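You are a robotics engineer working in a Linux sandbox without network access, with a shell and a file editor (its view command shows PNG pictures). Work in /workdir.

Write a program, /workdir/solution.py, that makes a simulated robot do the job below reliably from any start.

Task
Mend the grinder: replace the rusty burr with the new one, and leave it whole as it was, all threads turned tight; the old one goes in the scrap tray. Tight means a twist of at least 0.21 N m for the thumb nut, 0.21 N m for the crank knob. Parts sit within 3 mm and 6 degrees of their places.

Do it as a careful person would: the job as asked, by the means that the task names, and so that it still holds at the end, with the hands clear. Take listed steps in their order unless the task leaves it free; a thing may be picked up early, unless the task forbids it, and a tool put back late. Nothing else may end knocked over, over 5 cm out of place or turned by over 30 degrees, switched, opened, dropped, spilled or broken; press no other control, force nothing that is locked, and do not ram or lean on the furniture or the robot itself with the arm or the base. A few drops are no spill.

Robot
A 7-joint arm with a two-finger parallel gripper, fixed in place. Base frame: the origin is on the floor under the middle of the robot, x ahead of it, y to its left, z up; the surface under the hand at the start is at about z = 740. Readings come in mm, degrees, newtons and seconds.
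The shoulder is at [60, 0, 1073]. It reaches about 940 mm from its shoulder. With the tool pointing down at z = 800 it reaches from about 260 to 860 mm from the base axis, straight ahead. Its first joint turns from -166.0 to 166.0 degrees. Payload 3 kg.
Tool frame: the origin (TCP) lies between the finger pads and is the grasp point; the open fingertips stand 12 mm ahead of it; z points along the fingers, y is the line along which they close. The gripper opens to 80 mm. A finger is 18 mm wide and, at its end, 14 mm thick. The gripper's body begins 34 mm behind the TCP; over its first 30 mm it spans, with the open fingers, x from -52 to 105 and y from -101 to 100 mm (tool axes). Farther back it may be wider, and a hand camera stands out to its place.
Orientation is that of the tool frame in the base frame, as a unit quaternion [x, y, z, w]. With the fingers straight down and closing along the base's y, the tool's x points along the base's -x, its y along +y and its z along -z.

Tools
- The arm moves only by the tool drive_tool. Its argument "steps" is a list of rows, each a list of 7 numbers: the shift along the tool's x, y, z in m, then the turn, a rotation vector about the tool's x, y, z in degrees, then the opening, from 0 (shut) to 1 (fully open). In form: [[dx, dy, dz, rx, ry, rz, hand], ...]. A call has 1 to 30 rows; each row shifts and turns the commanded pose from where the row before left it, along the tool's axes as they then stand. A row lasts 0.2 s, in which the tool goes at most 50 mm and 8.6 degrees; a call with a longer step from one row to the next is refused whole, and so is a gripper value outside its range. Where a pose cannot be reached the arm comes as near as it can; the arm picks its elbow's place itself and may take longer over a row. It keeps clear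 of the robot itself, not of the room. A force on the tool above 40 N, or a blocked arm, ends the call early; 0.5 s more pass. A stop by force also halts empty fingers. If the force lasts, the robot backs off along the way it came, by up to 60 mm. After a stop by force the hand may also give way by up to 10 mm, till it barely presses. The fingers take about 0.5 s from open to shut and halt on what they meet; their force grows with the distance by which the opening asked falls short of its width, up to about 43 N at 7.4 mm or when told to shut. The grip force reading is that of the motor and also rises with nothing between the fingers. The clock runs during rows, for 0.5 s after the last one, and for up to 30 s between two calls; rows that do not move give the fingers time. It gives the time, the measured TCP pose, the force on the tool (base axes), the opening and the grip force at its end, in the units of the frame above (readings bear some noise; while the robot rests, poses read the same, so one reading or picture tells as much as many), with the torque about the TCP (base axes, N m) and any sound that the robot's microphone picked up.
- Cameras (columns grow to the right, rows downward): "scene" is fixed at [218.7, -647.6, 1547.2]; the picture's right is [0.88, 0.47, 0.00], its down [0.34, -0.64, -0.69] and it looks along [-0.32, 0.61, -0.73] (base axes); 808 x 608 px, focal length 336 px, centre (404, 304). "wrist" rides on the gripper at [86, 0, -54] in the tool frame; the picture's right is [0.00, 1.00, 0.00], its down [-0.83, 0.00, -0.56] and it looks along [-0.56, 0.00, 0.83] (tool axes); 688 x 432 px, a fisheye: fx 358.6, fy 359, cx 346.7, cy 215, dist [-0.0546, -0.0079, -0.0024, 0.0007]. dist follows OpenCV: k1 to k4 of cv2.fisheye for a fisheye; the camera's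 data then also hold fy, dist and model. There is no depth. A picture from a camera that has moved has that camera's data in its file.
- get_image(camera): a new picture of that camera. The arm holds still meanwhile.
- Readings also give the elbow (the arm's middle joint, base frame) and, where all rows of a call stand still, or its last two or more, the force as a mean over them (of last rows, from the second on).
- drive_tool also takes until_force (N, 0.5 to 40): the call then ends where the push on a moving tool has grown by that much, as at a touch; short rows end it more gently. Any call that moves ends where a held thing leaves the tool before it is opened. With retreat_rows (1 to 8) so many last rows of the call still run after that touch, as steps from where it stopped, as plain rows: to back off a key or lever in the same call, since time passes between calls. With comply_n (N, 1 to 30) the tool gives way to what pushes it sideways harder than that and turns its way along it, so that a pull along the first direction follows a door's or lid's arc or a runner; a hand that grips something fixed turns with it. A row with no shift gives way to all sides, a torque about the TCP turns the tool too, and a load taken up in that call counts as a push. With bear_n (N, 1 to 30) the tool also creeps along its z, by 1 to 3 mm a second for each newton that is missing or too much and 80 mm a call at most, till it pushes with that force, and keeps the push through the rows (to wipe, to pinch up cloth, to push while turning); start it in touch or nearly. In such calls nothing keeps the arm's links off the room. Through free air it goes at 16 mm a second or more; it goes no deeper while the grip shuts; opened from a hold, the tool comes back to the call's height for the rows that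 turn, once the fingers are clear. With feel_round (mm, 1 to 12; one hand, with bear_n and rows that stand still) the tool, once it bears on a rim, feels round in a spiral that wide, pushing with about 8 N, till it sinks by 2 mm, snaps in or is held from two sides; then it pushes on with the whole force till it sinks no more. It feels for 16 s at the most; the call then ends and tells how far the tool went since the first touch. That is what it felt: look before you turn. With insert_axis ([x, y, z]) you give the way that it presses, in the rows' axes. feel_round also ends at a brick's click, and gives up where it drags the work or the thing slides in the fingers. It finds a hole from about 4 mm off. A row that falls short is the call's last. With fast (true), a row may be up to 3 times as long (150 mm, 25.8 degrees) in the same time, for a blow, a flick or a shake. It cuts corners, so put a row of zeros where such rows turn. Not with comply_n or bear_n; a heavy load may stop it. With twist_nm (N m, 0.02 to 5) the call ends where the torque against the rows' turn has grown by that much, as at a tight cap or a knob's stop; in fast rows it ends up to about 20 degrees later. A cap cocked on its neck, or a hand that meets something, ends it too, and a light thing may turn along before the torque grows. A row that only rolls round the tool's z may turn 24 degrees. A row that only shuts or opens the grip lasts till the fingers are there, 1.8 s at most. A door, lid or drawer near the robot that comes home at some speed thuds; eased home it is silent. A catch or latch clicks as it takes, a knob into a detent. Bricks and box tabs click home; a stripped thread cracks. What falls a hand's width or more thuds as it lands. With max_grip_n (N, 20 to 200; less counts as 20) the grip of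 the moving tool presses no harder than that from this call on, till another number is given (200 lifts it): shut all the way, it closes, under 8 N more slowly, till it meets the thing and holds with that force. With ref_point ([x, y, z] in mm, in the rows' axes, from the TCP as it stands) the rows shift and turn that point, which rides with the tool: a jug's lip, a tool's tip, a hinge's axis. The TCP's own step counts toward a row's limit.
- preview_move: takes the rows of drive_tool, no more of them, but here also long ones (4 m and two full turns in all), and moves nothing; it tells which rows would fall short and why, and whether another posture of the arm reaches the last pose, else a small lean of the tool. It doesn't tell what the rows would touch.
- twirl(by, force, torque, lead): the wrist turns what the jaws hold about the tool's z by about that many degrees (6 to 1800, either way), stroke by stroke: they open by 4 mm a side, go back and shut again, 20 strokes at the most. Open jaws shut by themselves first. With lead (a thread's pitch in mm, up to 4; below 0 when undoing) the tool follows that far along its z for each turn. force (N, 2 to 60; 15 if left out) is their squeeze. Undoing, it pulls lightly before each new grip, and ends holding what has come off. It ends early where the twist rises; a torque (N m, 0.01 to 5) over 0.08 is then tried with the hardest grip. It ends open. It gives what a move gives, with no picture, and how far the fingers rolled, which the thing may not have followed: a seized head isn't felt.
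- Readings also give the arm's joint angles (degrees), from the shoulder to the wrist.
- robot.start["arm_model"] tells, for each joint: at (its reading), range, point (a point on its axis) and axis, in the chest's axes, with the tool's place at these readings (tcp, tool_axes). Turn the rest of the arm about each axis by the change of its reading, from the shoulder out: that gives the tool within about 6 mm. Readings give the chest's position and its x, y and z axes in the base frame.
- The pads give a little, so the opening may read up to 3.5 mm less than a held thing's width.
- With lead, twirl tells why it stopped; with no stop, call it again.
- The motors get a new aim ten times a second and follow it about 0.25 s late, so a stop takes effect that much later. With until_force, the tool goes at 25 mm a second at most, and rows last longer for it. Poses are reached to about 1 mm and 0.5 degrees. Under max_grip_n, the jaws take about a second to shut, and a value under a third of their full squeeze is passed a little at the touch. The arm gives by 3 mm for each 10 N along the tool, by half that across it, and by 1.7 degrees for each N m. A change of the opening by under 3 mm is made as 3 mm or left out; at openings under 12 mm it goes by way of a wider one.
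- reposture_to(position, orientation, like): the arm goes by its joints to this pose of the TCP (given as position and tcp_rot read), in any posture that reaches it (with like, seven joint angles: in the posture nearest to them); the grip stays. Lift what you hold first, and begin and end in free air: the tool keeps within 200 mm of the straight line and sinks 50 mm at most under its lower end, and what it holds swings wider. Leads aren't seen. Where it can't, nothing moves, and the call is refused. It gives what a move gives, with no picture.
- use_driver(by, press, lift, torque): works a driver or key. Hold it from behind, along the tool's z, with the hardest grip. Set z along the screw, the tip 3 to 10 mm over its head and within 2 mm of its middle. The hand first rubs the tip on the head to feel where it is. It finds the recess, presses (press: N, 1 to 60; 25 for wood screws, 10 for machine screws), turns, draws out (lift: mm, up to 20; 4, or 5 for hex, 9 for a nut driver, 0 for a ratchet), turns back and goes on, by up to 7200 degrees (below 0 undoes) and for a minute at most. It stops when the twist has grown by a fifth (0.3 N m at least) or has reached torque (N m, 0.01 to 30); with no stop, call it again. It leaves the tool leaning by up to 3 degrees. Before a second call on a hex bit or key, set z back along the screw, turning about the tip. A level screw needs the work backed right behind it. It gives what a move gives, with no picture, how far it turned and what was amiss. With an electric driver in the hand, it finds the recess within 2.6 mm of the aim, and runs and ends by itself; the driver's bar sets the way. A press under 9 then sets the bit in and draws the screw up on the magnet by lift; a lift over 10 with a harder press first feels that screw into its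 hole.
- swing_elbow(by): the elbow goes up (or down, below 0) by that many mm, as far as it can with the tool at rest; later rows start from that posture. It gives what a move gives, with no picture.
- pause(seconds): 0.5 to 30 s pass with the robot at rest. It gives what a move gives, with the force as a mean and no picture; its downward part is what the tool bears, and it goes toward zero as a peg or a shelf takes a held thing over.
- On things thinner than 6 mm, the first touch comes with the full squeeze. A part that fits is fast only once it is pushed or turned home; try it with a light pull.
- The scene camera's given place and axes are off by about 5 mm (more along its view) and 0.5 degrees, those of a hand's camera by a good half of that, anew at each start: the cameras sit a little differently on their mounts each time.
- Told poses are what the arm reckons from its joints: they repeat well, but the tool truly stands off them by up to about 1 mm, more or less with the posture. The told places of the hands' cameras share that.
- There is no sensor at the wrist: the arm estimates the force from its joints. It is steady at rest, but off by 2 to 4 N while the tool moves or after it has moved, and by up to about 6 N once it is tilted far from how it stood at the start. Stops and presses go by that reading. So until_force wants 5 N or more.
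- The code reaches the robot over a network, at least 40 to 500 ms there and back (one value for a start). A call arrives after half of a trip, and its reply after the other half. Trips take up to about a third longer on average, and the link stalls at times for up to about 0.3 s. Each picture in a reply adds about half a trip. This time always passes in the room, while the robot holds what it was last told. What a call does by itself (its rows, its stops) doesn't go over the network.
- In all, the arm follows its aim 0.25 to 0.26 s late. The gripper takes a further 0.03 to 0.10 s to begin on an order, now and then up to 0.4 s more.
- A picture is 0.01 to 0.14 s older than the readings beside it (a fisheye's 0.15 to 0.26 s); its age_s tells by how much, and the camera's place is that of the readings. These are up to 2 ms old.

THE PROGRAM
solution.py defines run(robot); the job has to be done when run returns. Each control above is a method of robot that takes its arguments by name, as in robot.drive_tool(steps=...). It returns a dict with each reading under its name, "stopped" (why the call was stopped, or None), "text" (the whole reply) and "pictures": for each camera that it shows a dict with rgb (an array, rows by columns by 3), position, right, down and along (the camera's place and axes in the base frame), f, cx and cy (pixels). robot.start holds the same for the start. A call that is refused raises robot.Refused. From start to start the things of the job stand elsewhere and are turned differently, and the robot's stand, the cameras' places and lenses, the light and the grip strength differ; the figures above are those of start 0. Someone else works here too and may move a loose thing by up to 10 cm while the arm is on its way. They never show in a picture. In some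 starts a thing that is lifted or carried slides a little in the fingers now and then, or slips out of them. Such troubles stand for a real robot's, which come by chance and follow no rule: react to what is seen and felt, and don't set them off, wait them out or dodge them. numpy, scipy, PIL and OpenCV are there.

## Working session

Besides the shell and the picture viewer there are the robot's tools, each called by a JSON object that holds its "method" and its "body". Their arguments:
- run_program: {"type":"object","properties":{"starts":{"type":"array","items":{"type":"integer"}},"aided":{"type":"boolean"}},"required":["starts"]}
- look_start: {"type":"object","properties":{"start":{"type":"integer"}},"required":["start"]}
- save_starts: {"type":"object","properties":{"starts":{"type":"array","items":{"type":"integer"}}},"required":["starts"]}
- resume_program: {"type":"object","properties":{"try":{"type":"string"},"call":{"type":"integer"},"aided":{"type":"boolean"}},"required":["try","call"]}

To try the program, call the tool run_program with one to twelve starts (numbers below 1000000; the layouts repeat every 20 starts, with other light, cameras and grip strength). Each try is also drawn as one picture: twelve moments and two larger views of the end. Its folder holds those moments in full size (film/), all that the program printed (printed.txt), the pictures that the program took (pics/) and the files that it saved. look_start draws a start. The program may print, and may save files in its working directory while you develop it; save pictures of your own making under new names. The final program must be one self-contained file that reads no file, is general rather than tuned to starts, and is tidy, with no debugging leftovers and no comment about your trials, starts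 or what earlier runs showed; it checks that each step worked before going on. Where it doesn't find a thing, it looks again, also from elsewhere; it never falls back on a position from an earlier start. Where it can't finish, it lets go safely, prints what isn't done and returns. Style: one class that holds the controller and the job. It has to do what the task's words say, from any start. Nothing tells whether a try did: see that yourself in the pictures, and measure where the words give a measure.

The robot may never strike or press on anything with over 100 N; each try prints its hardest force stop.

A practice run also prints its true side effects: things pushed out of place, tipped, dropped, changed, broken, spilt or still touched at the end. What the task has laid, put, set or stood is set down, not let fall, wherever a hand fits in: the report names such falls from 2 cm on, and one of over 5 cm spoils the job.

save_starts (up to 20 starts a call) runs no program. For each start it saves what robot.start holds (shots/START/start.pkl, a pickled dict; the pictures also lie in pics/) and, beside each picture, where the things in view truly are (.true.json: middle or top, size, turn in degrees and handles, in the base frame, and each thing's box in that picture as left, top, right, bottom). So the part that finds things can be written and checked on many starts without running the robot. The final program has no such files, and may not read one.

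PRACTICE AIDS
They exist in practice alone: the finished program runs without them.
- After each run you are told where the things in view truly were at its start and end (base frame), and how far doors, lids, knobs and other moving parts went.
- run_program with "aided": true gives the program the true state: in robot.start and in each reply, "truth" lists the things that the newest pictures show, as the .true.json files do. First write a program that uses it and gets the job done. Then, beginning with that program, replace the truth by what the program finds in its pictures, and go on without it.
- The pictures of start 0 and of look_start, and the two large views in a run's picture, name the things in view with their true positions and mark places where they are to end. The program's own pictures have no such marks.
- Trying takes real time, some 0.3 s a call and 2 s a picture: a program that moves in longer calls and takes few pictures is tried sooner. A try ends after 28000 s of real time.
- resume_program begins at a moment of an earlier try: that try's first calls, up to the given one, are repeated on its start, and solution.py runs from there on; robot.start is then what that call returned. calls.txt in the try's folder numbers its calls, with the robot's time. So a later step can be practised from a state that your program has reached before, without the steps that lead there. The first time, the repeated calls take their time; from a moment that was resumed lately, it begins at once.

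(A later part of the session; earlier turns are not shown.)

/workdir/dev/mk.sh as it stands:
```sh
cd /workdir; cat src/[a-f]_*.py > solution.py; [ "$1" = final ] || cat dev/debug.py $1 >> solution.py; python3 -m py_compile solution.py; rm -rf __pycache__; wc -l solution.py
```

```bash
cd /workdir; grep -v -E ' press |confirm.*True' runs/032*/log.txt | cut -c1-190 | head -90
```

```text
== recover hopper #240 t=0 cpu=1
  on_grinder hopper True [0.31 0.32 0.31 0.28 0.31 0.29 0.31 0.76 0.75 0.54 0.75 0.43] [ 1.  9. 65.] ERR [-0.9  0.1  0.1] yaw 12.1/12.0 tilt 13.2/13
  #259 closed 57.1 42.4 [706.  78. 849.  61.  55.] [56. 43. 15. 98. 70. 45. 53.]
  #262 hold [ 1.3 -0.4 -1.1  0.1] 0.38 w 56.1 ERR [0.2 1.6 0.7] yaw 9.5/7.0 tilt 2.7/9
  #264 hold [0.1 0.2 0.  0. ] 0.42 w 56.1 ERR [ 1.2  1.2 -0. ] yaw 8.2/6.0 tilt 0.3/7
#### drop hopper 3 0 120 0 cpu 46
  #277 closed 56.8 44.0 [436.  82. 783.  20.  55.] [ 55.  22.  18. 151. 151.  45.  -2.]
== recover hopper #283 t=916 cpu=48
  on_grinder hopper True [0.72 0.72 0.55 0.55 0.54 0.53] [ 1. -0. 60.] ERR [-1.2 -0.5  0.8] yaw 0.1/0.0 tilt 0.3/0
  #303 closed 56.8 44.0 [688.  78. 843.  20.  55.] [ 63.  38.  17. 104. 135.  17.  22.]
  #306 hold [ 0.1  0.  -0.1  0. ] 0.76 w 56.8 ERR [-0.9  0.2  0.3] yaw -0.2/0.0 tilt 0.1/0
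  #308 hold [ 0.2 -0.1 -0.1  0. ] 0.76 w 56.8 ERR [-1.2  0.3  0.4] yaw 31.7/32.0 tilt 0.2/0
#### result hopper True ERR [-0.9  0.1  0.8] yaw 31.7/32.0 tilt 0.0/0 (array([ 241.8, -219.9,   21.8]), 32.0, 0)
#### drop hopper 0 -5 120 0 cpu 54
  #321 closed 56.8 44.3 [594.  50. 783.  80.  55.] [ 28.  42.  11. 109.  63.  56.  37.]
== recover hopper #327 t=1036 cpu=56
  on_grinder hopper True [0.27 0.26 0.27 0.27 0.23 0.26 0.27 0.79 0.59 0.62 0.54 0.52] [-2. -6. 77.] ERR [-0.9 -0.2  0.6] yaw 2.3/2.0 tilt 17.3/18
  #346 closed 57.1 44.3 [669.  78. 857.  20.  55.] [ 60.  34.  19. 109. 137.  17.  20.]
  #349 hold [ 0.3  0.7 -0.   0.2] 0.56 w 57.1 ERR [-0.9  0.3  0.2] yaw 2.5/2.0 tilt 17.2/17
  #351 let_go 57.1 [595.  50. 790.  90.  55.] tilt 17
  spot hopper True [0.75 0.53 0.21 0.21 0.19 0.18] ERR [-0.7  0.4  0.7] yaw 41.8/42.0 tilt 0.0/0
#### result hopper True ERR [-0.7  0.4  0.7] yaw 41.8/42.0 tilt 0.0/0 (array([ 233.8, -215.9,   21.8]), 42.0, 0)
#### drop hopper 0 6 120 5 cpu 109
  #367 closed 56.8 44.7 [594.  51. 782.  89.  55.] [ 26.  45.  13. 104.  52.  61.  38.]
== recover hopper #373 t=1209 cpu=111
  on_grinder hopper True [0.31 0.31 0.3  0.33 0.29 0.3  0.31 0.77 0.58 0.77 0.56 0.57] [ 1. -9. 64.] ERR [-0.9 -0.5 -0. ] yaw 7.9/8.0 tilt 12.3/13
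  #393 closed 57.1 43.6 [672.  78. 845.  21.  55.] [ 59.  37.  20. 107. 136.  17.  19.]
  #396 hold [ 0.5 -0.  -0.1  0. ] 0.76 w 57.1 ERR [-1.3 -0.1  1. ] yaw 7.9/8.0 tilt 12.3/13
  #398 let_go 57.1 [594.  50. 788.  90.  55.] tilt 12
  spot hopper True [0.76 0.54 0.2  0.19 0.18 0.18] ERR [-0.7  0.   0.7] yaw 52.1/52.0 tilt 0.0/0
#### result hopper True ERR [-0.7  0.   0.7] yaw 52.1/52.0 tilt 0.0/0 (array([ 236.8, -215.9,   21.8]), 52.0, 0)
#### drop hopper 5 3 130 25 cpu 166
  #414 closed 56.8 43.8 [596.  50. 783. 100.  55.] [25. 49. 14. 96. 42. 69. 39.]
== recover hopper #420 t=1385 cpu=169
  #427 swing [70.5, 1.5, 7.7, 113.8, -0.2, 64.9, -99.6]
  on_grinder hopper True [0.36 0.42 0.36 0.34 0.35 0.32 0.36 0.74 0.56 0.56 0.48 0.56] [ 6.  4. 60.] ERR [-1.1 -0.4  0.7] yaw 24.7/25.0 tilt 0.1/0
  #442 closed 55.8 44.5 [693.  78. 842.  21.  55.] [ 80.  37.  -2. 105. 132.  23.  34.]
  #445 hold [-0.2  0.1 -0.   0. ] 0.75 w 55.8 ERR [-0.8 -0.5  0.9] yaw 24.9/25.0 tilt 0.1/0
  #447 hold [ 0.1 -0.3 -0.   0. ] 0.81 w 55.8 ERR [-0.3  0.5  0.7] yaw 31.7/32.0 tilt 0.1/0
#### result hopper True ERR [-0.9  0.5  0.9] yaw 31.5/31.0 tilt 0.0/0 (array([ 240.8, -219.9,   21.8]), 31.0, 0)
  #458 closed 57.1 43.7 [687.  78. 803.  20.  55.] [ 78.  41.   0. 104. 137.  25.  28.]
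  #461 hold [-0.5 -0.3 -0.   0. ] 0.93 w 57.1 ERR [-1.3 -0.   0.1] yaw 0.1/0.0 tilt 0.1/0
  #463 hold [ 0.1 -0.1 -0.1  0. ] 0.94 w 57.1 ERR [-1.2  0.5  0.7] yaw 22.8/23.0 tilt 0.3/0
#### drop ring 6 0 120 0 cpu 222
  #476 closed 57.1 44.0 [784.  66. 770.  55.  55.] [58. 63.  1. 73. 79. 46. 58.]
== recover ring #482 t=1568 cpu=222
  on_grinder ring True [0.95 0.95] [ 1. -1. 33.] ERR [-1.1 -0.6 -0.6] yaw -0.1/0.0 tilt 0.7/0
  #502 closed 56.8 44.0 [688.  78. 802.  20.  55.] [ 76.  42.   2. 104. 137.  25.  27.]
  #505 hold [ 0.4 -0.4 -0.1  0. ] 0.82 w 56.8 ERR [-1.7 -0.4 -0.3] yaw -0.0/0.0 tilt 0.5/0
  #507 hold [-0.   0.4 -0.1  0. ] 0.86 w 56.8 ERR [-0.5 -0.  -0.6] yaw 22.5/22.0 tilt 0.3/0
#### result ring True ERR [-1.4  0.2  0.3] yaw 22.4/22.0 tilt 0.0/0 (array([180.8,  40.1,  12.8]), 22.0, 0)
#### drop ring 0 7 100 0 cpu 226
  #520 closed 56.8 43.6 [783.  66. 770.  55.  55.] [58. 62.  3. 73. 78. 45. 57.]
== recover ring #526 t=1682 cpu=226
  on_grinder ring True [0.38 0.38 0.38 0.88 0.88 0.88 0.88 0.88] [-1.  1. 44.] ERR [-1.4  0.6 -0.4] yaw 0.7/1.0 tilt 21.7/21
  #546 closed 56.8 44.2 [680.  78. 811.  21.  55.] [ 74.  40.   4. 106. 137.  24.  26.]
  #549 hold [ 0.2 -0.4 -0.1  0. ] 0.76 w 56.8 ERR [-0.7  0.1  0.1] yaw -0.1/1.0 tilt 21.4/21
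  #551 let_go 56.8 [445.  80. 777.  90.  55.] tilt 22
  spot ring True [0.89 0.5  0.19 0.18] ERR [-1.1  0.   0.2] yaw -0.5/69.0 tilt 0.0/0
#### result ring True ERR [-1.1  0.   0.2] yaw -0.5/69.0 tilt 0.0/0 (array([ -70.2, -238.9,   12.8]), 69.0, 0)
#### drop ring -7 -5 140 0 cpu 233
  #568 closed 57.1 43.5 [441.  81. 769.  17.  55.] [ 60.  24.  14. 150. 156.  46.  -2.]
  #572 SOUND ['heard: thud']
== recover ring #574 t=1825 cpu=234
  on_grinder ring True [0.95 0.95] [ 0. -0. 33.] ERR [-0.6 -0.2 -0.4] yaw 0.0/73.0 tilt 0.3/0
  #594 closed 57.4 43.7 [688.  78. 803.  20.  55.] [ 65.  43.  13. 102. 138.  20.  20.]
  #597 hold [-0.4  0.4 -1.3  0. ] 0.93 w 57.4 ERR [-0.8 -0.   0.8] yaw 0.0/73.0 tilt 0.1/0
  #599 hold [ 0.2 -0.4 -0.   0. ] 0.95 w 57.4 ERR [-0.6  0.   0.6] yaw 22.4/95.0 tilt 0.2/0
#### result ring True ERR [-0.3  0.8  0.3] yaw 22.6/95.0 tilt 0.0/0 (array([180.8,  39.1,  12.8]), 95.0, 0)
```

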